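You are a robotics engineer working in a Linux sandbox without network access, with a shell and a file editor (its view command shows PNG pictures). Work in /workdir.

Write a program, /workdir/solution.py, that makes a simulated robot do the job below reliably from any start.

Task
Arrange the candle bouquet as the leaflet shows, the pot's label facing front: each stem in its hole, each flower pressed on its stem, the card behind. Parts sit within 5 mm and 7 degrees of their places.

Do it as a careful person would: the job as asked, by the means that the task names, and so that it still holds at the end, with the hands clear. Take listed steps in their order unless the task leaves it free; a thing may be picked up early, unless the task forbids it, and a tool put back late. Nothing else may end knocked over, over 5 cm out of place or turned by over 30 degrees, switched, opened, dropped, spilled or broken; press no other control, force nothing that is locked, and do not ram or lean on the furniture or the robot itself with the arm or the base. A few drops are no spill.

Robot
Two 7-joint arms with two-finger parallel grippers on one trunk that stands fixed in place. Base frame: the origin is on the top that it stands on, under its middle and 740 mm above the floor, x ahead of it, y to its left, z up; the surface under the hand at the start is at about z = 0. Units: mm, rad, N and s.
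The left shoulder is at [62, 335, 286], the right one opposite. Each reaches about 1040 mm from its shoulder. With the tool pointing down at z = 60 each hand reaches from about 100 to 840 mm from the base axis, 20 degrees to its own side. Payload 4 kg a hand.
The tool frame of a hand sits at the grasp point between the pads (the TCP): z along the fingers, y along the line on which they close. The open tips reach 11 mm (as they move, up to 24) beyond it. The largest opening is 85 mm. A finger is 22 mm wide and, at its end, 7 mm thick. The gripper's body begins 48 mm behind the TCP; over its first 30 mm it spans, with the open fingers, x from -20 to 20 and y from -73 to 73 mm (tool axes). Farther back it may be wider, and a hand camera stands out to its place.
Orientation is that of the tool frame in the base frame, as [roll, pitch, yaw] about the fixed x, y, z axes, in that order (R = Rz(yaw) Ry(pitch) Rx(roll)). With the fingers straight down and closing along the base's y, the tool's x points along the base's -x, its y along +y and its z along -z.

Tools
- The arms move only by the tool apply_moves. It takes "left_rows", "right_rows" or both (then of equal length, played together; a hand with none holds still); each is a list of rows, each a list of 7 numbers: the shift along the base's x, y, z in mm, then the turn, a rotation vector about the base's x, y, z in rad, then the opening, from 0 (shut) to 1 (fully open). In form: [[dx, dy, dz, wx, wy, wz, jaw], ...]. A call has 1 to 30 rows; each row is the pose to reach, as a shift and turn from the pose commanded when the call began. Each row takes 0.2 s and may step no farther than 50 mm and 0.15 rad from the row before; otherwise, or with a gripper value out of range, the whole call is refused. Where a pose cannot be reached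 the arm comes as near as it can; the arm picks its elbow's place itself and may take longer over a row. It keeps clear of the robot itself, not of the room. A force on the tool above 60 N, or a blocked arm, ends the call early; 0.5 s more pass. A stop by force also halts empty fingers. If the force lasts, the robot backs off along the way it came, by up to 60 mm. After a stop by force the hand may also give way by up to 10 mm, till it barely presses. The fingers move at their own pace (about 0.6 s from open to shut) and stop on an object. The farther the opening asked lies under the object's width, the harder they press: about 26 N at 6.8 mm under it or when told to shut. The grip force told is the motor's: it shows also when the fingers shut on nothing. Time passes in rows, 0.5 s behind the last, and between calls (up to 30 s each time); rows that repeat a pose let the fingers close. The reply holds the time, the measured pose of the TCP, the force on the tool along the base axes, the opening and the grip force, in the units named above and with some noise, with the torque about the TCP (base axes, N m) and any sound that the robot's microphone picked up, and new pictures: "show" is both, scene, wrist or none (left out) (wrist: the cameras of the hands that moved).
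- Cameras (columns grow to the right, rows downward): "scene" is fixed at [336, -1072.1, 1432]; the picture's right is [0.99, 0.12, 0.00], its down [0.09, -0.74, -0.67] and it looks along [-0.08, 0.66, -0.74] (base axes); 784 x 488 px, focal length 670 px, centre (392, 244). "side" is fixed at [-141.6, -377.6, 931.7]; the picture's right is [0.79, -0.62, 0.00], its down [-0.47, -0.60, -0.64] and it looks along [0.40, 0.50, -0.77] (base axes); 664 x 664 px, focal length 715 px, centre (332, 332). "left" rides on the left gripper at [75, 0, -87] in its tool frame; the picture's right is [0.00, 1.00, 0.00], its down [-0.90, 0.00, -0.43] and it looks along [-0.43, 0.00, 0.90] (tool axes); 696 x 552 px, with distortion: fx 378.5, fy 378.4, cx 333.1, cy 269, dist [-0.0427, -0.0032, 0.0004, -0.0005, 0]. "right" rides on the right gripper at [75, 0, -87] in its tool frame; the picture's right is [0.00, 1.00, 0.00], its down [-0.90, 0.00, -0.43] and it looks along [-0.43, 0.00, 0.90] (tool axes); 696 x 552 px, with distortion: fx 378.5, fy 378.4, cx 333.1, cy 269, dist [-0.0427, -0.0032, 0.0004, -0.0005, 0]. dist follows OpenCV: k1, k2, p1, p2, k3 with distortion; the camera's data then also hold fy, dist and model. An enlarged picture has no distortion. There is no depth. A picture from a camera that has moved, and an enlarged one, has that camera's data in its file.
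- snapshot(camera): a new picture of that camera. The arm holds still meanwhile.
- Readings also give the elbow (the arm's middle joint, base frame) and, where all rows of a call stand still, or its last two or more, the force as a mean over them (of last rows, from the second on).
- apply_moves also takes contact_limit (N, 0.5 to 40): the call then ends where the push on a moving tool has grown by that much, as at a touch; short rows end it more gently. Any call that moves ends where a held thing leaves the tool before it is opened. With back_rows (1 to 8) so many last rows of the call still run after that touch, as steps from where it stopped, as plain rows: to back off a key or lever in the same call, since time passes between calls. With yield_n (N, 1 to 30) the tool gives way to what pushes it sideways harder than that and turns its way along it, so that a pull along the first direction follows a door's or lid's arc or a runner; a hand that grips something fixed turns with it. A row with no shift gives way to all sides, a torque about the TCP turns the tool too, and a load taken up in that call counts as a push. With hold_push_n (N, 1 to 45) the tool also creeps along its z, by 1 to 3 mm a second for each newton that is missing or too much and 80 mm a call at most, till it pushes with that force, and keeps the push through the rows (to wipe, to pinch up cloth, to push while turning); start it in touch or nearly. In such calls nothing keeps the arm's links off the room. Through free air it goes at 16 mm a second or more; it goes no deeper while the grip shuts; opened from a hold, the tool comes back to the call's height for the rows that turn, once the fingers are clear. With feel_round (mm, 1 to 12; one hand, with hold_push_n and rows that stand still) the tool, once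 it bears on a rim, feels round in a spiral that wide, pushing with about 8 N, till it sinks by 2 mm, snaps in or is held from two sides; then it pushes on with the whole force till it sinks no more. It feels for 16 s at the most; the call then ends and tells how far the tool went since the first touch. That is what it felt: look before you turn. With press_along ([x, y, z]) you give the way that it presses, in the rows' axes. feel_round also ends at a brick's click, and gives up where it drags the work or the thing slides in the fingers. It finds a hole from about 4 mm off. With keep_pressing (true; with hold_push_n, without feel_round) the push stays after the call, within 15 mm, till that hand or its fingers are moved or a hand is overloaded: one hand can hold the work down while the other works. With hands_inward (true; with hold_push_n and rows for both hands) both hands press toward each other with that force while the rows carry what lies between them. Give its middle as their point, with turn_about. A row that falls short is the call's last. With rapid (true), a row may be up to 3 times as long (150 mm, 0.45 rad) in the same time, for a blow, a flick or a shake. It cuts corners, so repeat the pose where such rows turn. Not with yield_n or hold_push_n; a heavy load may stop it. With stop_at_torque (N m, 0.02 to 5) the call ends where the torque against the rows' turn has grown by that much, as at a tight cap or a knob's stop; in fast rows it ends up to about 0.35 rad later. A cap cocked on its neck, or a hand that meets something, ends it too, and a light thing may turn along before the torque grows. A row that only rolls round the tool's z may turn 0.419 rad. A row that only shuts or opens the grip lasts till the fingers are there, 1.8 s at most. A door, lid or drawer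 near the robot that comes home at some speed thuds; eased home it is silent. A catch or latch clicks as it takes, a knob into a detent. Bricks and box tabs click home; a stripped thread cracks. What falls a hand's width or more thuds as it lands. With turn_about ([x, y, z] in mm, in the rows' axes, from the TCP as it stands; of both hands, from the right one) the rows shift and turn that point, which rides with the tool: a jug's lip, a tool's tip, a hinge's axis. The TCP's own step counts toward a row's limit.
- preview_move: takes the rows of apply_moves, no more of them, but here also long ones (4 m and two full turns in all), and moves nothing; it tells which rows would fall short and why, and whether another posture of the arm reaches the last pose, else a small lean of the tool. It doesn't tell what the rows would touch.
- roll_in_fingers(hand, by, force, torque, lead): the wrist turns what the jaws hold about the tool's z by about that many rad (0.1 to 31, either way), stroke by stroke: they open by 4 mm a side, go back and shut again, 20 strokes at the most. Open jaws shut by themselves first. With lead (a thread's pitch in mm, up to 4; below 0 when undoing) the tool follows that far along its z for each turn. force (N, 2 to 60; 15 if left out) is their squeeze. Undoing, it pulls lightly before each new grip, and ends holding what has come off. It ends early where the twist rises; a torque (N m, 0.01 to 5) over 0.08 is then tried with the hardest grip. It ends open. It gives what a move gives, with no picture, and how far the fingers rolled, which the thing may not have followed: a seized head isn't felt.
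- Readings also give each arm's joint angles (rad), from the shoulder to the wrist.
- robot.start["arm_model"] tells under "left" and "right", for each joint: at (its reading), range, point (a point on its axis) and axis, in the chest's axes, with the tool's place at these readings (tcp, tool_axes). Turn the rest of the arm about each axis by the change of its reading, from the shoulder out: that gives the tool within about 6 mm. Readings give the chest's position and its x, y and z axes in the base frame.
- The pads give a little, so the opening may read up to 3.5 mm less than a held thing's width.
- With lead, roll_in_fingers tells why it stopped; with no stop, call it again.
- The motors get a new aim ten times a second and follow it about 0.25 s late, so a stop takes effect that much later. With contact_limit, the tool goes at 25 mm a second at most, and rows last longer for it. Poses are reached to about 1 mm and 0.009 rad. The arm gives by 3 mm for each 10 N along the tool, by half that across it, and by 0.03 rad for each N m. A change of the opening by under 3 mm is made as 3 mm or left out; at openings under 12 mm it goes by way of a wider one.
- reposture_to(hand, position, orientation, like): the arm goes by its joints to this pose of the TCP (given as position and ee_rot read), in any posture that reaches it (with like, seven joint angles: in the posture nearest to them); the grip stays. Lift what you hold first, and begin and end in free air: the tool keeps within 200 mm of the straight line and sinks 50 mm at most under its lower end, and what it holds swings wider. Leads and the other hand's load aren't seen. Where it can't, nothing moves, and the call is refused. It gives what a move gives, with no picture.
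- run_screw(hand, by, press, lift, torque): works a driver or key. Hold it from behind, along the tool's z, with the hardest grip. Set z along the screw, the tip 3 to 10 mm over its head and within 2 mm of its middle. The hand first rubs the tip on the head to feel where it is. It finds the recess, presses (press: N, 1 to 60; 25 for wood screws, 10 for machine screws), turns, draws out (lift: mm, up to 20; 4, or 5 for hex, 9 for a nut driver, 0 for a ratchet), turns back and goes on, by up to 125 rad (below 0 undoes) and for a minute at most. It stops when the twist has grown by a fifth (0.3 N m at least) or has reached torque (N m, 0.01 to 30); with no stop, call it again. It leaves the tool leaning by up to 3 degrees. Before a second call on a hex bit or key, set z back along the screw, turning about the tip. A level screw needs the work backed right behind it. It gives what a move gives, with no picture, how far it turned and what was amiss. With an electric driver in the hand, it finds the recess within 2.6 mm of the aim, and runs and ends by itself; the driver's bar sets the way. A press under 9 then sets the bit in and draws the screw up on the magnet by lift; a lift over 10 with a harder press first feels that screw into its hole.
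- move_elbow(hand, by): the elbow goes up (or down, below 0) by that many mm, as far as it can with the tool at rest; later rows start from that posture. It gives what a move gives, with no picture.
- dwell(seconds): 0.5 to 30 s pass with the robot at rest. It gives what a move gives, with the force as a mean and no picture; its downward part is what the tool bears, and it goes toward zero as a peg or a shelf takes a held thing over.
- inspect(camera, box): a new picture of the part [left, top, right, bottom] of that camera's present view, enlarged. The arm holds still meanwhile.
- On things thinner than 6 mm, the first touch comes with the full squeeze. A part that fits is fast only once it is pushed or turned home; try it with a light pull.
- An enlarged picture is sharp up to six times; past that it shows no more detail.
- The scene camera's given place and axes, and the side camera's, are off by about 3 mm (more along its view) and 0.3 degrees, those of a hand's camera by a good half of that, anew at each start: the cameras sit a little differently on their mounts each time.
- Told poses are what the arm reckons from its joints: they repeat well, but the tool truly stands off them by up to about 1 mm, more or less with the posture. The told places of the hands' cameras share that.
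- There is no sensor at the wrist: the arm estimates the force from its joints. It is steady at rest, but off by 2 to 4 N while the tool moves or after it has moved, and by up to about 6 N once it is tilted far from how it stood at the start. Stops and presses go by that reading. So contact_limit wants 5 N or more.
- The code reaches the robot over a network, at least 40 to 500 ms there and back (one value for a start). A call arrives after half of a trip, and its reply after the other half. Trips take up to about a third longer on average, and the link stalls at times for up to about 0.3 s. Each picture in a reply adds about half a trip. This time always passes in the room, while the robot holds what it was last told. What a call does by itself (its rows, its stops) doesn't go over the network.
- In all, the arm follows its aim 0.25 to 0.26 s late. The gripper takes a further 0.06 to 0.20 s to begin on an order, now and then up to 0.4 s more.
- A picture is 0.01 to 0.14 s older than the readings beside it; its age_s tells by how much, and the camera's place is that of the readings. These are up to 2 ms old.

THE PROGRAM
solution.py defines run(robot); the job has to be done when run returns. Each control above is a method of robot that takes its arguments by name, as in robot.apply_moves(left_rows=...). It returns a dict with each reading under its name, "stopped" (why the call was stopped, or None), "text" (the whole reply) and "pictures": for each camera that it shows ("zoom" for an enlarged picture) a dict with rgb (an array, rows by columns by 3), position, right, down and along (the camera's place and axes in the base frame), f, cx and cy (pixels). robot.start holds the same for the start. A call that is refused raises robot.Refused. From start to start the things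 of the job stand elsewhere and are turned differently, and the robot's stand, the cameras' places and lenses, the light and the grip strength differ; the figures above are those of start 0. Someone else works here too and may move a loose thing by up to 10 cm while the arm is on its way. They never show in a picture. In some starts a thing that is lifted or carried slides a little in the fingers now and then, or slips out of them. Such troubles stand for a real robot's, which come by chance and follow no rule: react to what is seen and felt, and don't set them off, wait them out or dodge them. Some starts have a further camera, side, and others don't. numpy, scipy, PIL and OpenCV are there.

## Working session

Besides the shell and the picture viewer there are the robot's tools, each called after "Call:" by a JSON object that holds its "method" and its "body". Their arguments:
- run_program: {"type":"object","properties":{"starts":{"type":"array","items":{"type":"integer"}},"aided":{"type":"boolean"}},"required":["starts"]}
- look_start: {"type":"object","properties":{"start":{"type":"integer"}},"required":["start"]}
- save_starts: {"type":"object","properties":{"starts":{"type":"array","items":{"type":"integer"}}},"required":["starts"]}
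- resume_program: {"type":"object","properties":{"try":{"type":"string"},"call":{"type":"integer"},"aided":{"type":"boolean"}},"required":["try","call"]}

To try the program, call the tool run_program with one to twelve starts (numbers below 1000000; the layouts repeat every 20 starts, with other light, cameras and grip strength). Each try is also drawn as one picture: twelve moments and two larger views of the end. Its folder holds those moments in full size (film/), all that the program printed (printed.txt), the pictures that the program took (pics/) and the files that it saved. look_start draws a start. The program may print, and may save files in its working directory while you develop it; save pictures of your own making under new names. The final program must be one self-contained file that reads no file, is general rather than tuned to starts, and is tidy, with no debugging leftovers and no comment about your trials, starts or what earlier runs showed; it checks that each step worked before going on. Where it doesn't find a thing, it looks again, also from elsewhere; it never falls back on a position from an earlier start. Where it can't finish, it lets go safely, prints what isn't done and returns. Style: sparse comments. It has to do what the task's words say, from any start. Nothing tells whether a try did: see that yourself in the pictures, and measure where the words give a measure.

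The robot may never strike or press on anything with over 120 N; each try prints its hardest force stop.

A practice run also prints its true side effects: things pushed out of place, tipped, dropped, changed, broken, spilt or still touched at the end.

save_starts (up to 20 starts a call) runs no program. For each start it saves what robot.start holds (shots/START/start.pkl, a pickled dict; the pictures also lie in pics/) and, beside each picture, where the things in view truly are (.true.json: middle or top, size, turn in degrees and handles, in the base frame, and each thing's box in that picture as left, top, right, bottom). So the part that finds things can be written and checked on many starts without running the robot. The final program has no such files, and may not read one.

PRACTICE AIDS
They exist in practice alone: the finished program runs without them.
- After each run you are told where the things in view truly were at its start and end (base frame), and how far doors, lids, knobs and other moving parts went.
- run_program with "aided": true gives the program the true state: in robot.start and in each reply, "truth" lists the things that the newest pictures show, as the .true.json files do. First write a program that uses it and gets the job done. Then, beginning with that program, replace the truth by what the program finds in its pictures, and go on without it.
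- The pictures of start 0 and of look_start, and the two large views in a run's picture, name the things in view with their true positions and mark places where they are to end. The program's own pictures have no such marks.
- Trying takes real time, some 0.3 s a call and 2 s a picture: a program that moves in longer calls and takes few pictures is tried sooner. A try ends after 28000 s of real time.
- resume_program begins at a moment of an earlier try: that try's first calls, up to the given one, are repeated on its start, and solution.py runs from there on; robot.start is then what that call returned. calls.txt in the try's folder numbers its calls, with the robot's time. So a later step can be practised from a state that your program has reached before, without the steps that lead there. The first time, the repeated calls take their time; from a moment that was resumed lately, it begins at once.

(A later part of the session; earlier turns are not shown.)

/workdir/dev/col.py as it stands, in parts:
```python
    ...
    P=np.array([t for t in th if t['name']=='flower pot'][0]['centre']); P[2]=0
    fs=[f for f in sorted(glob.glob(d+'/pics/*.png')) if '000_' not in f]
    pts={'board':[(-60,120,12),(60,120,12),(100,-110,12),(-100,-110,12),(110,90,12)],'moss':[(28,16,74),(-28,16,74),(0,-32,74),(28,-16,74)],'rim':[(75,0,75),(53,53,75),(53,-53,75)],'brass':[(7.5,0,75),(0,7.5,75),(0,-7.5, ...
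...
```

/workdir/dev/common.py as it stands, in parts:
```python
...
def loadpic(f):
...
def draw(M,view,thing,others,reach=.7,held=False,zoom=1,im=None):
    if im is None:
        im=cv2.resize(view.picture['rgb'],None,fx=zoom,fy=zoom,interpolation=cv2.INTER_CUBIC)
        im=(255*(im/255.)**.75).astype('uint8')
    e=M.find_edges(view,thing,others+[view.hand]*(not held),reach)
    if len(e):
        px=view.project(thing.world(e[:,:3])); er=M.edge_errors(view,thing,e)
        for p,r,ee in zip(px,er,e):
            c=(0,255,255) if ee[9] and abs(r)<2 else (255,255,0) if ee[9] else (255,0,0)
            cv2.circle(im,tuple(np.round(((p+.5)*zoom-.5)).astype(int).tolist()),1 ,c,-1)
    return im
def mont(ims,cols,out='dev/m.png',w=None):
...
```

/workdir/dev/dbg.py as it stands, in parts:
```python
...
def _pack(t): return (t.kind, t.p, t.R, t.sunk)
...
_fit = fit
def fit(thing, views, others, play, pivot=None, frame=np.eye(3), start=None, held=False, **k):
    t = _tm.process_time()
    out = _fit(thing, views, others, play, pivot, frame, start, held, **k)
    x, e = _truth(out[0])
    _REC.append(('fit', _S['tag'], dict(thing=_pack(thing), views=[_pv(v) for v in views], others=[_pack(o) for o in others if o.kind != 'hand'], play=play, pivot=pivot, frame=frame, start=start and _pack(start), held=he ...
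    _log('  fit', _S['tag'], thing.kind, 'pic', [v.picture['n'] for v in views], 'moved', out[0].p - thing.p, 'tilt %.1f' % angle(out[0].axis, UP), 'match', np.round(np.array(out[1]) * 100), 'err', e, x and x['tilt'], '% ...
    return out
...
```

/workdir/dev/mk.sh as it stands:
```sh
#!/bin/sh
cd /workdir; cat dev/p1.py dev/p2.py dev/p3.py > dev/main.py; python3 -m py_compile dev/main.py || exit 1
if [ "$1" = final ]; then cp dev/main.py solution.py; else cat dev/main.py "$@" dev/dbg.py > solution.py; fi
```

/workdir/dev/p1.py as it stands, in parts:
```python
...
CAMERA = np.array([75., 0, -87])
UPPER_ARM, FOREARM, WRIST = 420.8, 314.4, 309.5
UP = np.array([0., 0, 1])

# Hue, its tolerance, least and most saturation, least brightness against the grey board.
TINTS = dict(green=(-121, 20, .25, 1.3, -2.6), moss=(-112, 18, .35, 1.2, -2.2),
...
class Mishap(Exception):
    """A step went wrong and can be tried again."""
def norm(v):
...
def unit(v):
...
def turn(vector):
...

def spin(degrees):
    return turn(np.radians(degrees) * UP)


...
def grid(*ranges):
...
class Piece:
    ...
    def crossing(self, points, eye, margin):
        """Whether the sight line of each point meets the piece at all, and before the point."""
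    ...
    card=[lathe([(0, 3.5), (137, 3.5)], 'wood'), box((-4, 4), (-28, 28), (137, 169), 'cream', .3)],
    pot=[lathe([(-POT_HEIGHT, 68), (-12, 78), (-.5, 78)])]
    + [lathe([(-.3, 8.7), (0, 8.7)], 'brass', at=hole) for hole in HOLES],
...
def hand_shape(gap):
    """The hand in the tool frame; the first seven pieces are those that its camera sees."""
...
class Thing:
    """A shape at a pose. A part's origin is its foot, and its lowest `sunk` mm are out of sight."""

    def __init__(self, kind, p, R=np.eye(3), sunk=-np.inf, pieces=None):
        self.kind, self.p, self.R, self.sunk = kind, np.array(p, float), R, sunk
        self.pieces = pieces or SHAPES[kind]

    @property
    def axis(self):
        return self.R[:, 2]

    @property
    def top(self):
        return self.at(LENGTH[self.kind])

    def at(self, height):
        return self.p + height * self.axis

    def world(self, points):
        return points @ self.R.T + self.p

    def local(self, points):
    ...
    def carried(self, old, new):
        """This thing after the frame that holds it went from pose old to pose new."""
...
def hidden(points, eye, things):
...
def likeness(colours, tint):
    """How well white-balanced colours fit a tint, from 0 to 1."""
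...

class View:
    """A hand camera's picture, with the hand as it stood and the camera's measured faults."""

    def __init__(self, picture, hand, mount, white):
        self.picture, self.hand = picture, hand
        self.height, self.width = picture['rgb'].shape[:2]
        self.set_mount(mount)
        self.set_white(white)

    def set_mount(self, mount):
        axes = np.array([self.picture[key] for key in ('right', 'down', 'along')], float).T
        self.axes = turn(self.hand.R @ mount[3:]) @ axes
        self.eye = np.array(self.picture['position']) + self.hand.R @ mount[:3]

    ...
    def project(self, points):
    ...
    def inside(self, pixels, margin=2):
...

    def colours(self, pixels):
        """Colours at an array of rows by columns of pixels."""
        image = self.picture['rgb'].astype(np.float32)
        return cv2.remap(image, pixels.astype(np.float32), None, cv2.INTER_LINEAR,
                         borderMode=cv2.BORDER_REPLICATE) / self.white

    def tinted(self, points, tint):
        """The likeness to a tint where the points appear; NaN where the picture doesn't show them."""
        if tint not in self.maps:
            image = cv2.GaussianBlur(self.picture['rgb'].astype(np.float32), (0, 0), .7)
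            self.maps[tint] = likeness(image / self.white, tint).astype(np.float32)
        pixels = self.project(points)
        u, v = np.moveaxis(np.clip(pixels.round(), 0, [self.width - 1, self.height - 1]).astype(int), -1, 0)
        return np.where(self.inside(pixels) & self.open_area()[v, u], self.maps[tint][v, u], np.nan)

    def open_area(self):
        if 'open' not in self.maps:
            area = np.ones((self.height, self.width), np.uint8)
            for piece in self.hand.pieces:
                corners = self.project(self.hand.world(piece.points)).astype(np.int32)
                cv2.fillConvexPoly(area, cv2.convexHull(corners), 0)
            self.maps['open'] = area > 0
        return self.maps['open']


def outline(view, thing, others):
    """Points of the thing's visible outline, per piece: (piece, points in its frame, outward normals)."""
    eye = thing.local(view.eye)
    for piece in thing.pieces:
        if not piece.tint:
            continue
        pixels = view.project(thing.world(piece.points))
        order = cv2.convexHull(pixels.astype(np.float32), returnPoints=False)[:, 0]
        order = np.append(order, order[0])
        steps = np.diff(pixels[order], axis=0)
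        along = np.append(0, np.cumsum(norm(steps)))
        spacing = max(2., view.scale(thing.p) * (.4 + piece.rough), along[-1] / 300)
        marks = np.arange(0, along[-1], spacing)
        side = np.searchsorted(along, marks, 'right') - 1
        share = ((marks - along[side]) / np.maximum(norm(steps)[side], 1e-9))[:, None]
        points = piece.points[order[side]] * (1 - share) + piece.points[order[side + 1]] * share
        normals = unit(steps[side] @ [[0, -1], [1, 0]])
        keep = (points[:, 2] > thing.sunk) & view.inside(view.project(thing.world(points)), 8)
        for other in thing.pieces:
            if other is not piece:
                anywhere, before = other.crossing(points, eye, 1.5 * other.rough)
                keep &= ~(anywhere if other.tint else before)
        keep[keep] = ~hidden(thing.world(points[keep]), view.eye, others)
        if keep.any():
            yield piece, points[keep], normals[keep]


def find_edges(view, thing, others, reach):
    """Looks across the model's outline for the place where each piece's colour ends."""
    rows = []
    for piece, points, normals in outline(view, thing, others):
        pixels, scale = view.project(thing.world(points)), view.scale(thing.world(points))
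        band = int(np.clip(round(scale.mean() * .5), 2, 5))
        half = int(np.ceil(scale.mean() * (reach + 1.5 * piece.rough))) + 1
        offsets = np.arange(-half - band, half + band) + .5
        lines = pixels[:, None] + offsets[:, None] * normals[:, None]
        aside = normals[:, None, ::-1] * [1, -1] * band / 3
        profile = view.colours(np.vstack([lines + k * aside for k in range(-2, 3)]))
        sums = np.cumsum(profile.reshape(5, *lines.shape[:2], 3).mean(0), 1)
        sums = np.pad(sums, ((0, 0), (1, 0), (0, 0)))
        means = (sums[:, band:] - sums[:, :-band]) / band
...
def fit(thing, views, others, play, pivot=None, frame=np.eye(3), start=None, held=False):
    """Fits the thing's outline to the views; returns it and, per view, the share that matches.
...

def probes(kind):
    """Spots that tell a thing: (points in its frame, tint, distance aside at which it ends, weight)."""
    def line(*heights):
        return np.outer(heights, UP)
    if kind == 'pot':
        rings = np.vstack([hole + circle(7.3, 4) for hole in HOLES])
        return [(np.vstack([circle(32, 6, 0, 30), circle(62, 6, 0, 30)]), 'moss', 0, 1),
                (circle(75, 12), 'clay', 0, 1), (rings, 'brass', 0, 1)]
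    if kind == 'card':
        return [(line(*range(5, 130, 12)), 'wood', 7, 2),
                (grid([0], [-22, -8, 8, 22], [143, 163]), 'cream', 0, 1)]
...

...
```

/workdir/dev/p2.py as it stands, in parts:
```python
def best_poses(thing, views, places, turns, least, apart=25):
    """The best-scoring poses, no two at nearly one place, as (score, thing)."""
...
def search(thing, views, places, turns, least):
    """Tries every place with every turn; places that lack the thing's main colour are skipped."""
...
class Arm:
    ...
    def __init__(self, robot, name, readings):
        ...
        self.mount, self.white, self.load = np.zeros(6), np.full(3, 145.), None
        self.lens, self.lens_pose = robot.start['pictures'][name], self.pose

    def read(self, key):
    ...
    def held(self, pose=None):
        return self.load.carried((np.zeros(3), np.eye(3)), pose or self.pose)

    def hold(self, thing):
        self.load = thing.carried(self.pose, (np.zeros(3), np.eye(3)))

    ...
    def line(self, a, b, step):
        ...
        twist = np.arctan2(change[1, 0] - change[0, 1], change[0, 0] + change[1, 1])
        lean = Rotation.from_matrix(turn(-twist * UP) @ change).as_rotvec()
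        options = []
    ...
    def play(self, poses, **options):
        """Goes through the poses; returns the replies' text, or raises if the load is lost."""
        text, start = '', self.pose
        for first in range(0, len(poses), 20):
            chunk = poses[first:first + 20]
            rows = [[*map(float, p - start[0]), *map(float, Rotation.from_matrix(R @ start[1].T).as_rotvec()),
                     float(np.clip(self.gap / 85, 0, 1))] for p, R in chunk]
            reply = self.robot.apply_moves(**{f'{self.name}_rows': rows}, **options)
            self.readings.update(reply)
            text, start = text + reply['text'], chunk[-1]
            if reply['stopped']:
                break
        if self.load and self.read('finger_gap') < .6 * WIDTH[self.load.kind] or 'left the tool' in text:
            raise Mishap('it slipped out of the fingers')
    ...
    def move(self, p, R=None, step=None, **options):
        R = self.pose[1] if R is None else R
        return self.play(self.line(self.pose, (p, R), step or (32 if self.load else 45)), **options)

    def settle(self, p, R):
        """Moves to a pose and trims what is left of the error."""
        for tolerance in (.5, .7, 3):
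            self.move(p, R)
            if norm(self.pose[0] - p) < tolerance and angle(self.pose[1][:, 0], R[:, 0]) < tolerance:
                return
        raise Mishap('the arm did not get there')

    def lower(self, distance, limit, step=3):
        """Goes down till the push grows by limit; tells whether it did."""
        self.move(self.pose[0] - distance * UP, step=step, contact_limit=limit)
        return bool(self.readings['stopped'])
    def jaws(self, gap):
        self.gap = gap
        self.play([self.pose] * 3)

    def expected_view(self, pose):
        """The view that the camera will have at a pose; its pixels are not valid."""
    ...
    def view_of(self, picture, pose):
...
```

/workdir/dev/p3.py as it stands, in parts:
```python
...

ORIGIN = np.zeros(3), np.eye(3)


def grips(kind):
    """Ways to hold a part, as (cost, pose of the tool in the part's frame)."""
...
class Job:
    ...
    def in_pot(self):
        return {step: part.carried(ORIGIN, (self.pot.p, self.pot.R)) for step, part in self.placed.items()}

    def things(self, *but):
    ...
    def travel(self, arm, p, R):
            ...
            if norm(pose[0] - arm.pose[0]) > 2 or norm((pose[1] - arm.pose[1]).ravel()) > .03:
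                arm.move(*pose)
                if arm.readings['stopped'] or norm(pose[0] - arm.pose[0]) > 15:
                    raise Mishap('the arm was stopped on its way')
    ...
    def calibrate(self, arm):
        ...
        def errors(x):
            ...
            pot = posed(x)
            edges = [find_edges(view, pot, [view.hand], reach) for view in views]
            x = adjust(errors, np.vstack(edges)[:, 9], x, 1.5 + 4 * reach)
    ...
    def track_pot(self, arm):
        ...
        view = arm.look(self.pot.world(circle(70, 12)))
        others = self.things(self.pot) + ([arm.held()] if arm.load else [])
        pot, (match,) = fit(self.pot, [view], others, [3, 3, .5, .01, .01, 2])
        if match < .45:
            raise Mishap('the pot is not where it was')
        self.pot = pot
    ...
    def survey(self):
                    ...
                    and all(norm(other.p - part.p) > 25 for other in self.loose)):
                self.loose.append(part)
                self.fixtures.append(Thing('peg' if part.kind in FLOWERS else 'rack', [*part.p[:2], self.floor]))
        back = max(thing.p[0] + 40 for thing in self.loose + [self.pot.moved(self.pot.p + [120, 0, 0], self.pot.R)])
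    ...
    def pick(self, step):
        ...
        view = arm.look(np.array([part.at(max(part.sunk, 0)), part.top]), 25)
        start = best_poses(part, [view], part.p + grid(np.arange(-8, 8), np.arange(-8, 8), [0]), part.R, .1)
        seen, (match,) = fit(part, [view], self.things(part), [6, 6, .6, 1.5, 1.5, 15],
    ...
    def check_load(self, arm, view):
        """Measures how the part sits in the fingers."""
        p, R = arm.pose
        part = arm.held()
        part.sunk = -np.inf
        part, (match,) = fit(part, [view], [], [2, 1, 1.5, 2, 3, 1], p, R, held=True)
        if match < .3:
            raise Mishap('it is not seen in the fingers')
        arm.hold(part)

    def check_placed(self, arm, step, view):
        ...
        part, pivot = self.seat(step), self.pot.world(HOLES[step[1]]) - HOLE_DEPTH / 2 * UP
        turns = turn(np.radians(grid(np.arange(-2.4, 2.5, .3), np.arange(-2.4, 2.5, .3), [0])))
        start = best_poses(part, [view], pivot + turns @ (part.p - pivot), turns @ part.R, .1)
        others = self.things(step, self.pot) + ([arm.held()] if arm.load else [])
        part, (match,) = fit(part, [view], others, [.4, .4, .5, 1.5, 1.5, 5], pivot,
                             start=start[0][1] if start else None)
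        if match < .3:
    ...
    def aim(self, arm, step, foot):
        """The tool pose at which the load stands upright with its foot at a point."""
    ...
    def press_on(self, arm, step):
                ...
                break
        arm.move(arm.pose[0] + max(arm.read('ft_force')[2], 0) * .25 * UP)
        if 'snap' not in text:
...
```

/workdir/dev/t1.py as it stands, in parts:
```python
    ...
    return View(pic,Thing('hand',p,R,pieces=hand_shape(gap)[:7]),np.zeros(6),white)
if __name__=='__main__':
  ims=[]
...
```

```bash
cd /workdir; grep -v '    \. ' runs/011_start5/log.txt | head -50; grep '    \. ' runs/011_start5/log.txt | tail -28; cat > dev/rec.py <<'E'
import sys; sys.path.insert(0,'dev')
from common import *
import pickle, main as M
def load(d):
    rec=pickle.load(open(d+'/rec.pkl','rb')); files=[f for f in sorted(glob.glob(d+'/pics/*.png'),key=lambda f:int(os.path.basename(f).split('_')[0])) if not os.path.basename(f).startswith('000_')]
    return rec,files
def thing(t): return t and M.Thing(*t)
def view(v,files):
    return M.View(loadpic(files[v['n']]),M.Thing('hand',v['p'],v['R'],pieces=M.hand_shape(int(np.clip(v['gap'],0,85)))[:7]),v['mount'],v['white'])
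def fits(d):
    rec,files=load(d)
    for r in rec:
        if r[0]=='fit': yield r[1],r[2],files
def refit(f,files,**over):
    vs=[view(v,files) for v in f['views']]; f={**f,**over}; others=[thing(o) for o in f['others']]
    t,m=M.fit(thing(f['thing']),vs,others,f['play'],f['pivot'],f['frame'],thing(f['start']),f['held'],**f['k'])
    return t,m,vs,others
def show(f,files,t=None,text=''):
    ims=[]
    for v in f['views']:
        im=draw(M,view(v,files),t or thing(f['out']),[thing(o) for o in f['others']],held=f['held'])
        cv2.putText(im,f"{text} {f['thing'][0]} pic{v['n']} m{f['match'][0]:.2f}",(5,25),0,.8,(255,255,255),2); ims.append(im)
    return ims
if __name__=='__main__':
    import re
    ims=[]
    for d in sys.argv[3:]:
        for tag,f,files in fits(d):
            if re.search(sys.argv[1],f"{tag} {f['thing'][0]} pic{f['views'][-1]['n']} "): ims+=show(f,files,text=d.split('start')[1]+' '+tag)
    cols=int(sys.argv[2]); print(len(ims)); mont(ims[:cols*(cols)],cols,w=min(696,1560//cols))
E
python3 dev/rec.py . 3 runs/011_start5
```

```text
   0.0 find_pot []
  20.8 calibrate ['left']
  52.3   mount [ 0.5  0.9 -2.5] [-0.14, -0.09, 0.08] pot [364.5 -70.6  73.9] white [181.7 160.4 145.5]
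  52.3 calibrate ['right']
  88.2   mount [ 0.4  0.7 -0.7] [0.13, -0.13, 0.02] pot [365.3 -69.2  72.8] white [153.4 147.9 140. ]
  88.2 survey []
 111.6   found daisy [ 271.3 -369.2   23.8] [0. 0. 1.]
 111.6   found daisy [ 365.3 -275.2   23.8] [0. 0. 1.]
 111.6   found rose [ 365.3 -363.2   23.8] [0. 0. 1.]
 111.6   found tulip [ 457.3 -365.2   23.8] [0. 0. 1.]
 111.6   found tulip [ 271.3 -271.2   23.8] [0. 0. 1.]
 111.6   found rose [ 455.3 -269.2   23.8] [0. 0. 1.]
 111.6   found medium [387.3 120.8  12.8] [0. 0. 1.]
 111.6   found short [289.3 118.8  12.8] [0. 0. 1.]
 111.6   found medium [437.3 118.8  12.8] [0. 0. 1.]
 111.6   found short [339.3 118.8  12.8] [0. 0. 1.]
 111.6   found short [239.3 118.8  12.8] [0. 0. 1.]
 111.6   found long [485.3 118.8  12.8] [0. 0. 1.]
 111.6   found card [365.3 226.8  12.8] [0. 0. 1.]
 111.6 do [('short', 3)]
 111.6 pick [('short', 3)]
 127.8   fit pick short pic [14] moved [ 0.4  0.8 -0. ] tilt 0.3 match [64.] err [-0.3 -0.6 -0.2] 0 0.0s
 133.6 grip ['left', 'short']
 137.0 plant ['left', ('short', 3)]
 140.5   fit check_load short pic [15] moved [-2.3 -0.2 -1.1] tilt 0.9 match [48.] err [-1.8 -0.8 -1.3] 0 0.0s
 140.5   fit track_pot pot pic [16] moved [-0.9 -1.5  0.9] tilt 0.0 match [100.] err [-0.6 -0.7 29.7] 0 0.1s
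 151.9   fit check_placed short pic [17] moved [-0.  -0.1 -0. ] tilt 0.1 match [87.] err [-0.6 -0.8  0.6] 0 0.0s
 151.9 do [('short', 2)]
 151.9 pick [('short', 2)]
 155.6   fit pick short pic [18] moved [ 4.2  1.3 -0.1] tilt 1.1 match [39.] err [ 3.9 -0.5 -0.3] 0 0.0s
 155.6 MISHAP in pick it is not where it was
 155.6 Traceback (most recent call last):
  File "solution.py", line 1030, in run
    try: _run(_Spy(robot))
         ~~~~^^^^^^^^^^^^^
  File "solution.py", line 964, in run
    Job(robot).work()
    ~~~~~~~~~~~~~~~^^
  File "solution.py", line 958, in work
    self.do(step)
    ~~~~~~~^^^^^^
  File "solution.py", line 1014, in g
    try: out = f(self, *a, **k)
               ~^^^^^^^^^^^^^^^
  File "solution.py", line 945, in do
    arm = self.pick(step)
  File "solution.py", line 1014, in g
    try: out = f(self, *a, **k)
               ~^^^^^^^^^^^^^^^
  File "solution.py", line 859, in pick
  90.7     . r 5 [ 363.4 -118.5  390.7] F [-0.6 -1.1 -1.1] g 85.3 0.0 q [-0.   0.  -0.3  1.6 -0.4  1.4 -1.8] 
  94.7     . r 16 [ 413.5 -399.7  389.1] F [-2.3 -1.7 -0.9] g 85.3 0.1 q [-0.4  0.1 -0.2  1.5  0.   1.6  0.2] 
  97.5     . l 6 [356.2  41.6 389.5] F [-2.8  0.7  3.5] g 85.3 0.0 q [ 0.4  0.2 -0.6  1.4  0.3  1.5 -1. ] 
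  99.3     . l 1 [355.   40.2 360.7] F [-2.1  1.6  0.1] g 85.3 0.1 q [ 0.4  0.2 -0.6  1.5  0.3  1.4 -1. ] 
 100.8     . l 1 [354.3  39.9 389.5] F [-2.8  0.3 -0.8] g 85.3 0.1 q [ 0.4  0.2 -0.6  1.4  0.3  1.5 -1. ] 
 102.9     . l 6 [413.8 261.6 390.1] F [-0.8 -1.   1.5] g 85.3 0.1 q [-0.1  0.1 -0.3  1.5  0.   1.6 -0.2] 
 106.1     . r 6 [ 356.2 -180.4  389.7] F [-0.8 -0.8 -0.9] g 85.3 0.0 q [-0.  -0.1 -0.5  1.7  0.   1.4 -0.5] 
 107.2     . r 1 [ 354.6 -179.3  359.6] F [-2.9 -0.4 -0.6] g 85.3 0.0 q [-0.  -0.1 -0.6  1.8  0.1  1.3 -0.5] 
 108.9     . r 1 [ 354.8 -179.2  390.4] F [-1.2  0.5 -0.4] g 85.3 0.0 q [-0.  -0.1 -0.5  1.7  0.1  1.4 -0.5] 
 111.6     . r 6 [ 413.8 -397.5  390.7] F [-1.5 -0.2 -0.4] g 85.3 0.1 q [-0.4  0.1 -0.3  1.5  0.   1.6  0.2] 
 125.8     . l 5 [289.4 118.5 390.5] F [-1.4  2.6  0.5] g 27.5 0.0 q [ 0.2  0.  -0.5  1.6  0.   1.6 -0.7] 
 127.8     . l 6 [288.9 118.3 132.4] F [-2.8  1.   3.3] g 27.5 0.1 q [ 0.3  0.3 -0.6  2.2  0.3  0.7 -1. ] 
 129.4     . l 1 [290.1 120.6 112.4] F [-0.5  1.5 -0.5] g 27.5 0.0 q [ 0.3  0.4 -0.5  2.2  0.3  0.6 -1. ] 
 130.4     . l 1 [289.8 119.  113.6] F [-0.9  0.1  1.7] g 27.5 0.0 q [ 0.3  0.4 -0.5  2.2  0.3  0.6 -1.1] 
 131.4     . l 1 [289.7 119.  112.4] F [-1.2 -0.2  1.1] g 27.5 0.2 q [ 0.3  0.4 -0.5  2.2  0.3  0.6 -1.1] 
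 133.6     . l 7 [289.9 119.2  79.4] F [-1.1  0.3  2.4] g 27.5 0.0 q [ 0.4  0.5 -0.4  2.2  0.4  0.5 -1.1] 
 135.4     . l 3 [290.1 119.4  79.2] F [-0.8  0.4  2.1] g 6.7 39.0 q [ 0.4  0.5 -0.4  2.2  0.4  0.5 -1.1] 
 137.0     . l 3 [289.8 118.9 115.1] F [-0.9  0.3  0.6] g 6.7 39.6 q [ 0.3  0.4 -0.5  2.2  0.3  0.6 -1. ] 
 138.4     . l 2 [290.2 118.7 169.7] F [-1.2  2.  -0.5] g 6.7 39.1 q [ 0.3  0.3 -0.6  2.1  0.2  0.8 -0.9] 
 140.5     . l 6 [309.2 -69.3 168.2] F [-2.9  3.1  1.5] g 6.7 39.5 q [ 0.7  0.6 -0.5  1.6  0.3  1.  -1.3] 
 142.4     . l 1 [310. -70. 154.] F [-2.4  0.9  0.8] g 6.7 39.4 q [ 0.7  0.6 -0.5  1.7  0.4  1.  -1.3] 
 143.5     . l 1 [310.1 -69.7 152.6] F [-2.4  0.   1.2] g 6.7 39.2 q [ 0.7  0.6 -0.5  1.7  0.4  1.  -1.3] 
 144.6     . l 1 [310.3 -70.  153.8] F [-1.9  2.5 -0.8] g 6.7 38.8 q [ 0.7  0.6 -0.5  1.7  0.4  1.  -1.3] 
 148.8     . l 17 [309.5 -69.4 104.6] F [-0.5  0.7  0.4] g 6.7 39.0 q [ 0.7  0.7 -0.5  1.7  0.4  0.8 -1.4] 
 150.6     . l 3 [309.5 -69.7 105.5] F [-0.8  2.5  0.5] g 26.9 0.0 q [ 0.7  0.7 -0.5  1.7  0.4  0.8 -1.4] 
 151.9     . l 3 [310.2 -69.6 163.7] F [-2.9  1.7  1.1] g 26.9 0.0 q [ 0.7  0.6 -0.5  1.6  0.4  1.  -1.3] 
 154.5     . l 5 [338.8 119.6 164. ] F [-2.3 -1.1  1.4] g 26.9 0.3 q [ 0.2  0.4 -0.6  2.   0.3  0.8 -0.9] 
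 155.6     . l 1 [338.7 118.1 132. ] F [-2.4  1.8  0.8] g 26.9 0.1 q [ 0.2  0.4 -0.5  2.1  0.3  0.7 -1. ] 
5
```

View /workdir/dev/m.png

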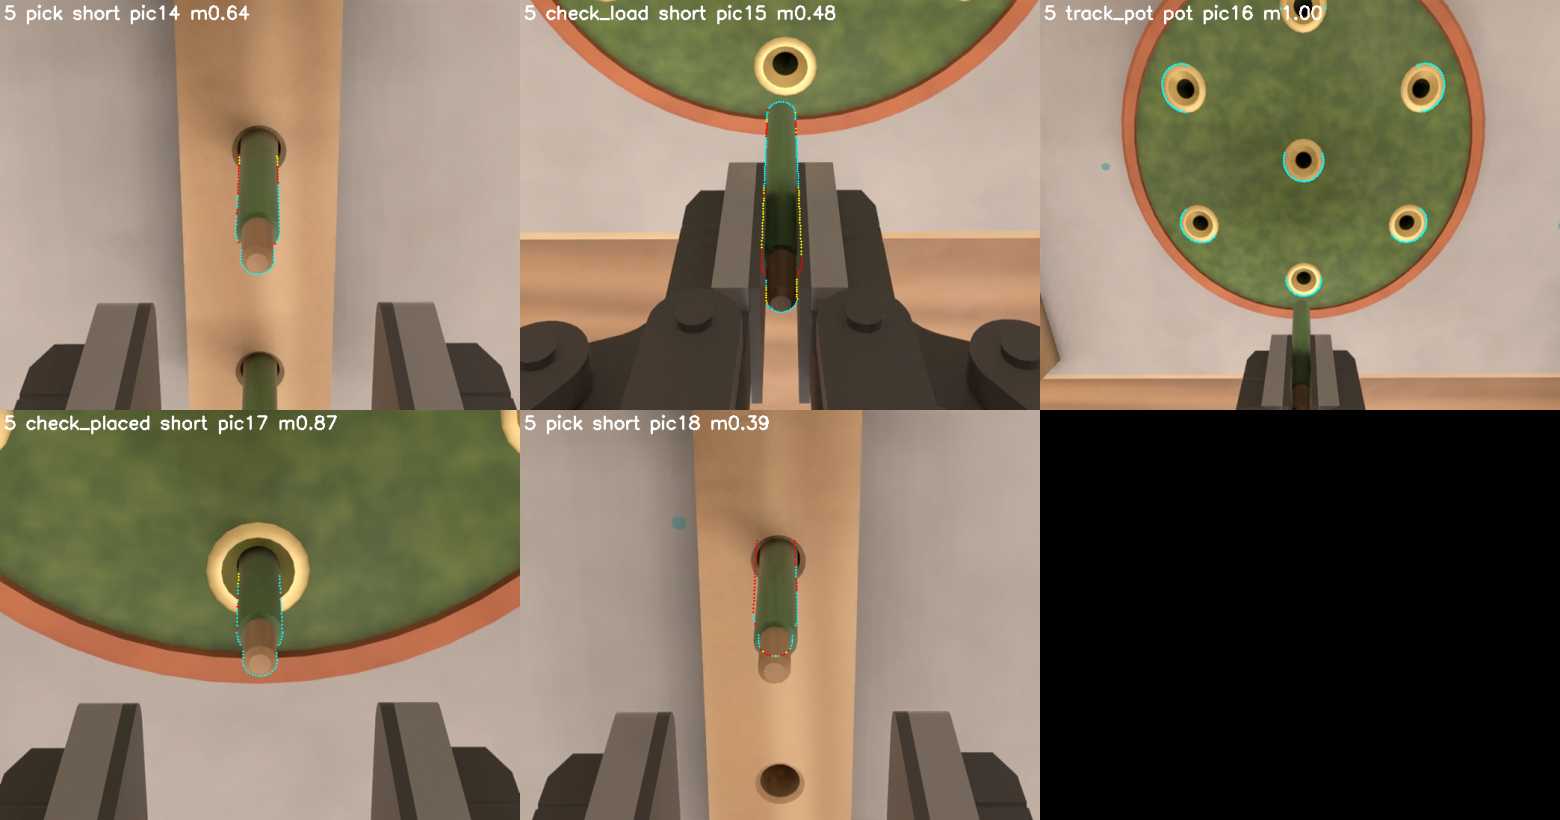

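```bash
cd /workdir; python3 - <<'E'
s=open('dev/p1.py').read()
a=s.index("def outline("); b=s.index("def probes(")
new='''def outline(view, thing, others):
    """Points of the thing's visible outline, per piece: (piece, points in its frame, outward normals)."""
    eye = thing.local(view.eye)
    for piece in thing.pieces:
        if not piece.tint:
            continue
        pixels = view.project(thing.world(piece.points))
        order = cv2.convexHull(pixels.astype(np.float32), returnPoints=False)[:, 0]
        order = np.append(order, order[0])
        steps = np.diff(pixels[order], axis=0)
        along = np.append(0, np.cumsum(norm(steps)))
        marks = np.arange(0, along[-1], max(2., view.scale(thing.p) * (.3 + piece.rough), along[-1] / 300))
        side = np.searchsorted(along, marks, 'right') - 1
        share = ((marks - along[side]) / np.maximum(norm(steps)[side], 1e-9))[:, None]
        points = piece.points[order[side]] * (1 - share) + piece.points[order[side + 1]] * share
        keep = (points[:, 2] > thing.sunk) & view.inside(view.project(thing.world(points)), 8)
        for other in thing.pieces:
            if other.tint == piece.tint and other is not piece:
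                keep &= ~other.crossing(points, eye, .3)[0]
            elif other is not piece:
                keep &= ~other.crossing(points, eye, 1.5 * other.rough - .5)[1]
        keep[keep] = ~hidden(thing.world(points[keep]), view.eye, others + [view.hand])
        if keep.any():
            yield piece, points[keep], unit(steps[side[keep]] @ [[0, -1], [1, 0]])


def contrast(inner, outer):
    return norm(inner - outer) / (norm(inner + outer) / 2 + .1)


def edge_merit(inner, outer, own, foreign):
    return own * np.sqrt(np.minimum(contrast(inner, outer), .8)) * (1 - .7 * foreign)


def find_edges(view, thing, others, reach):
    """Looks across the model's outline for the place where each piece's colour ends.

    A row holds the model point, the normal, the pixel found, the scale, the roughness and 1 if found.
    """
    rows = []
    for piece, points, normals in outline(view, thing, others):
        pixels, scale = view.project(thing.world(points)), view.scale(thing.world(points))
        band = int(np.clip(round(scale.mean() * .5), 2, 5))
        half = int(np.ceil(scale.mean() * (reach + 1.5 * piece.rough))) + 1
        lines = pixels[:, None] + (np.arange(-half - 2 * band, half + band) + .5)[:, None] * normals[:, None]
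        aside = normals[:, None, ::-1] * [1, -1] * band / 3
        profile = np.mean([view.colours(lines + k * aside) for k in range(-2, 3)], 0)
        sums = np.pad(np.cumsum(profile, 1), ((0, 0), (1, 0), (0, 0)))
        means = (sums[:, band:] - sums[:, :-band]) / band
        like = likeness(means, piece.tint)
        inner, outer = means[:, band:-band], means[:, 2 * band:]
        own, step = np.maximum(like[:, band:-band], .9 * like[:, :-2 * band]), norm(inner - outer)
        peak = (step[:, 1:-1] >= step[:, :-2]) & (step[:, 1:-1] >= step[:, 2:])
        merit = edge_merit(inner, outer, own, like[:, 2 * band:])[:, 1:-1] * peak
        best, i = merit.argmax(1) + 1, np.arange(len(points))
        a, b, c = step[i, best - 1], step[i, best], step[i, best + 1]
        shift = best - half + np.clip((c - a) / (2 * (2 * b - a - c) + 1e-9), -.5, .5)
        found = peak[i, best - 1] & (own[i, best] > .3) & (contrast(inner, outer)[i, best] > .06)
        rows.append(np.column_stack([points, normals, pixels + shift[:, None] * normals, scale,
                                     np.hypot(piece.rough, .35 / scale), found]))
    return np.vstack(rows) if rows else np.zeros((0, 10))


def edge_errors(view, thing, edges):
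    """How far the model's outline is from the edges found, in units of their roughness."""
    off = ((view.project(thing.world(edges[:, :3])) - edges[:, 5:7]) * edges[:, 3:5]).sum(1)
    return off / edges[:, 7] / edges[:, 8]


def adjust(errors, found, x, slack):
    """Robust least squares for x, which is given in units of how far it is expected from zero."""
    for _ in range(5):
        error = errors(x)
        slope = np.stack([(errors(x + 1e-3 * e) - error) / 1e-3 for e in np.eye(len(x))], 1)
        weighted = slope.T * found / (1 + (error / slack) ** 2) ** 2 / 9
        x = x - np.linalg.solve(weighted @ slope + np.eye(len(x)), weighted @ error + x)
    return x


def first_guess(posed, views, others):
    """Samples poses, ever closer about those whose outline lies best on edges of the right colour."""
    thing, tables = posed(np.zeros(6)), []
    for view in views:
        for piece, points, normals in outline(view, thing, others):
            pixels = view.project(thing.world(points))
            slope = np.stack([view.project(posed(.5 * e).world(points)) - view.project(posed(-.5 * e).world(points))
                              for e in np.eye(6)])
            some = slice(None, None, len(points) // 60 + 1)
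            tables.append((view, piece, pixels[some], slope[:, some], normals[some] * view.scale(thing.p)))
    random = np.random.default_rng(0)
    best = np.zeros((1, 6))
    for spread, gap in ((1, 1.4), (.4, 1.1), (.15, .8), (.06, .6)):
        tried = np.vstack([best, best[random.integers(len(best), size=2500)] + spread * random.normal(size=(2500, 6))])
        worth = -.002 * (tried ** 2).sum(1)
        for view, piece, pixels, slope, normals in tables:
            moved, across = pixels + np.tensordot(tried, slope, 1), normals * (gap + piece.rough / 2)
            inner, outer = view.tints(moved - across, piece.tint), view.tints(moved + across, piece.tint)
            merit = edge_merit(inner[..., :3], outer[..., :3], inner[..., 3], outer[..., 3])
            worth += merit.sum(1) / max(len(pixels), 25) / len(tables)
        best = tried[np.argsort(-worth)[:20]]
    return best[0]


def fit(thing, views, others, play, pivot=None, frame=np.eye(3)):
    """Fits the thing's outline to the views; returns it and, per view, the share that matches.

    play is how far it may be from where it is thought to be: three shifts and three turns
    (degrees) about pivot, along frame's axes.
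    """
    pivot = thing.p if pivot is None else pivot
    play = np.append(play[:3], np.radians(play[3:]))

    def posed(x):
        change = turn(frame @ (x * play)[3:])
        return thing.carried((pivot, np.eye(3)), (pivot + frame @ (x * play)[:3], change))

    x = first_guess(posed, views, others)
    for reach in (1.5, 1, .6, .5):
        edges = [find_edges(view, posed(x), others, reach) for view in views]
        x = adjust(lambda x: np.concatenate([edge_errors(v, posed(x), e) for v, e in zip(views, edges)]),
                   np.vstack(edges)[:, 9], x, 1 + 4 * reach)
    result = posed(x)
    return result, [((abs(edge_errors(v, result, e)) < 2) * e[:, 9]).sum() / max(len(e), 15)
                    for v, e in zip(views, edges)]


'''
s=s[:a]+new+s[b:]
a=s.index("    def colours("); b=s.index("def outline(")
new='''    def colours(self, pixels):
        """White-balanced colours at a table of pixels."""
        return sample(self.picture['rgb'].astype(np.float32), pixels) / self.white

    def tints(self, pixels, tint):
        """Smoothed colours at a table of pixels, with their likeness to a tint as a fourth value."""
        if tint not in self.maps:
            blur = .5 + self.picture['f'] / 2000
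            image = cv2.GaussianBlur(self.picture['rgb'].astype(np.float32), (0, 0), blur) / self.white
            self.maps[tint] = np.dstack([image, likeness(image, tint)]).astype(np.float32)
        return sample(self.maps[tint], pixels)

    def tinted(self, points, tint):
        """The likeness to a tint where a table of points appears; NaN where the view is blind."""
        if 'blind' not in self.maps:
            self.maps['blind'] = np.zeros((self.height, self.width), np.float32)
            for piece in self.hand.pieces:
                corners = self.project(self.hand.world(piece.points)).astype(np.int32)
                cv2.fillConvexPoly(self.maps['blind'], cv2.convexHull(corners), 1)
        pixels = self.project(points)
        shown = self.inside(pixels) & (sample(self.maps['blind'], pixels) == 0)
        return np.where(shown, self.tints(pixels, tint)[..., 3], np.nan)


'''
s=s[:a]+new+s[b:]
s=s.replace('''class View:''','''def sample(image, pixels):
    return np.concatenate([cv2.remap(image, pixels[i:i + 30000].astype(np.float32), None, cv2.INTER_LINEAR,
                                     borderMode=cv2.BORDER_REPLICATE) for i in range(0, len(pixels), 30000)])


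class View:''')
s=s.replace("(-12, 78), (-.5, 78)])]","(-12, 78), (-1.5, 78)])]")
open('dev/p1.py','w').write(s)

s=open('dev/p2.py').read()
s=s.replace("""        self.lens, self.lens_pose = robot.start['pictures'][name], self.pose
""","""        self.lens, self.aim = robot.start['pictures'][name], self.pose
        self.lens_axes = self.pose[1].T @ camera_axes(self.lens)
""")
s=s.replace("""        text, start = '', self.pose
""","""        text = ''
""")
s=s.replace("""            rows = [[*map(float, p - start[0]), *map(float, Rotation.from_matrix(R @ start[1].T).as_rotvec()),
""","""            rows = [[*map(float, p - self.aim[0]), *map(float, rotvec(R @ self.aim[1].T)),
""")
s=s.replace("""            text, start = text + reply['text'], chunk[-1]
            if reply['stopped']:
                break
""","""            text, self.aim = text + reply['text'], chunk[-1]
            if reply['stopped'] or norm(self.aim[0] - self.pose[0]) > 12:
                self.aim = self.pose
                break
""")
s=s.replace("""        R = self.pose[1] if R is None else R
        return self.play(self.line(self.pose, (p, R), step or (32 if self.load else 45)), **options)
""","""        pose = p, self.aim[1] if R is None else R
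        return self.play(self.line(self.aim, pose, step or (32 if self.load else 45)), **options)

    def trim(self):
        \"\"\"In free air: takes part of the gap between the pose asked for and the pose read as an offset.\"\"\"
        (p, R), (q, S) = self.aim, self.pose
        self.aim = p + .4 * (q - p), turn(.4 * rotvec(S @ R.T)) @ R
""")
a=s.index("    def settle("); b=s.index("    def lower(")
s=s[:a]+'''    def settle(self, p, R):
        for tolerance in (1, 1.3, 1.6, 3):
            self.trim()
            self.move(p, R)
            if norm(self.pose[0] - p) < tolerance and np.degrees(norm(rotvec(self.pose[1] @ R.T))) < .6 * tolerance:
                return
        raise Mishap('the arm did not get there')

'''+s[b:]
s=s.replace("self.move(self.pose[0] - distance * UP, step=step, contact_limit=limit)","self.move(self.aim[0] - distance * UP, step=step, contact_limit=limit)")
s=s.replace("self.play([self.pose] * 3)","self.play([self.aim] * 3)")
s=s.replace("lean = Rotation.from_matrix(turn(-twist * UP) @ change).as_rotvec()","lean = rotvec(turn(-twist * UP) @ change)")
a=s.index("    def expected_view(")
s=s[:a]+'''    def view_of(self, picture):
        R = Rotation.from_matrix(camera_axes(picture) @ self.lens_axes.T).as_matrix()
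        hand = self.hand((picture['position'] - R @ CAMERA, R))
        hand.pieces = hand.pieces[:7]
        return View(picture, hand, self.mount, self.white)

    def look(self, points=None, margin=12):
        """A picture, enlarged about the points if any are given."""
        if points is None:
            return self.view_of(self.robot.snapshot(camera=self.name)['pictures'][self.name])
        p, R = self.pose
        right, down, along = (R @ self.lens_axes).T
        whole = self.view_of(dict(self.lens, position=p + R @ CAMERA, right=right, down=down, along=along))
        pixels, size = whole.project(points), np.array([whole.width, whole.height])
        span = np.ptp(pixels, axis=0) + 2 * margin * whole.scale(points).mean()
        span = size * np.clip((span / size).max(), 1 / 6, 1)
        corner = np.clip((pixels.min(0) + pixels.max(0) - span) / 2, 0, size - span)
        reply = self.robot.inspect(camera=self.name, box=[int(v) for v in (*corner, *(corner + span))])
        return self.view_of(reply['pictures']['zoom'])
'''
s=s.replace("def hold(self, thing):\n        self.load = thing.carried(self.pose,","def hold(self, thing, pose=None):\n        self.load = thing.carried(pose or self.pose,")
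s=s.replace("(np.zeros(3), np.eye(3))","ORIGIN")
open('dev/p2.py','w').write(s)

s=open('dev/p1.py').read()
s=s.replace("""def spin(""","""def rotvec(matrix):
    return Rotation.from_matrix(matrix).as_rotvec()


def spin(""")
s=s.replace("UP = np.array([0., 0, 1])\n","UP = np.array([0., 0, 1])\nORIGIN = np.zeros(3), np.eye(3)\n")
s=s.replace("""        axes = np.array([self.picture[key] for key in ('right', 'down', 'along')], float).T
        self.axes = turn(self.hand.R @ mount[3:]) @ axes
""","""        self.axes = turn(self.hand.R @ mount[3:]) @ camera_axes(self.picture)
""")
s=s.replace('''class View:''','''def camera_axes(picture):
    return np.array([picture[key] for key in ('right', 'down', 'along')], float).T


class View:''')
s=s.replace("""    @property
    def axis(self):""","""    @property
    def pose(self):
        return self.p, self.R

    @property
    def axis(self):""")
open('dev/p1.py','w').write(s)

s=open('dev/p3.py').read()
s=s.replace("ORIGIN = np.zeros(3), np.eye(3)\n\n\n","\n").replace("(self.pot.p, self.pot.R)","self.pot.pose")
s=s.replace("find_edges(view, pot, [view.hand], reach)","find_edges(view, pot, [], reach)")
a=s.index("        start = best_poses(part, [view], part.p"); b=s.index("        if match < .45:\n            raise Mishap('it is not where")
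s=s[:a]+"        seen, (match,) = fit(part, [view], self.things(part), [4, 4, .6, 1.5, 1.5, 10])\n"+s[b:]
a=s.index("        p, R = arm.pose\n        part = arm.held()"); b=s.index("        if match < .3:\n            raise Mishap('it is not seen in the f")
s=s[:a]+"""        part = arm.held(view.hand.pose)
        part.sunk = -np.inf
        part, (match,) = fit(part, [view], [], [1, .8, 3, 2, 4, 1], *view.hand.pose)
"""+s[b:]
s=s.replace("        arm.hold(part)\n","        arm.hold(part, view.hand.pose)\n")
a=s.index("        turns = turn(np.radians(grid(np.arange(-2.4"); b=s.index("        others = self.things(step, self.pot)")
s=s[:a]+s[b:]
s=s.replace("""[.4, .4, .5, 1.5, 1.5, 5], pivot,
                             start=start[0][1] if start else None)""","[.4, .4, .5, 1.5, 1.5, 5], pivot)")
s=s.replace("others = self.things(step, self.pot) + ([arm.held()] if arm.load else [])","others = self.things(step, self.pot) + ([arm.held(view.hand.pose)] if arm.load else [])")
s=s.replace("others = self.things(self.pot) + ([arm.held()] if arm.load else [])","others = self.things(self.pot) + ([arm.held(view.hand.pose)] if arm.load else [])")
s=s.replace("""                self.loose.append(part)
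""","""                part = fit(part, views, self.things(), [4, 4, .6, 1, 1, 10])[0]
                self.loose.append(part)
""")
s=s.replace("arm.move(arm.pose[0] + max(arm.read('ft_force')[2], 0) * .25 * UP)","arm.move(arm.pose[0] + UP)")
s=s.replace("""                arm.move(*pose)
                if arm""","""                arm.trim()
                arm.move(*pose)
                if arm""")
s=s.replace("if match < .45:","if match < .2:").replace("if match < .3:","if match < .1:")
open('dev/p3.py','w').write(s)

s=open('dev/dbg.py').read()
s=s.replace("frame=np.eye(3), start=None, held=False, **k):","frame=np.eye(3), **k):").replace("pivot, frame, start, held, **k)","pivot, frame, **k)").replace("start=start and _pack(start), held=held, ","")
open('dev/dbg.py','w').write(s)
s=open('dev/rec.py').read()
s=s.replace(",thing(f['start']),f['held'],",",").replace(",held=f['held'])",")")
open('dev/rec.py','w').write(s)
s=open('dev/common.py').read()
s=s.replace("others+[view.hand]*(not held)","others")
open('dev/common.py','w').write(s)
E
dev/mk.sh; cat > dev/t2.py <<'E'
import sys; sys.path.insert(0,'dev')
from rec import *
import time
ims=[]
for tag,f,files in fits('runs/011_start5'):
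    t0=time.time(); t,m,vs,o=refit(f,files); print(tag,t.p-f['thing'][1],m,time.time()-t0); f['match']=m; ims+=show(f,files,t)
mont(ims,3,w=520)
E
python3 dev/t2.py
```

```text
pick [ 0.89  0.58 -0.  ] [np.float64(0.8695652173913043)] 0.18526411056518555
check_load [-1.4  -0.33  0.67] [np.float64(0.8529411764705882)] 0.17252182960510254
track_pot [-0.88 -1.48  0.74] [np.float64(1.0)] 0.3686797618865967
check_placed [ 0.01 -0.07 -0.04] [np.float64(0.9145299145299145)] 0.17075061798095703
pick [ 0.63  0.4  -0.  ] [np.float64(0.8478260869565217)] 0.15251421928405762
```

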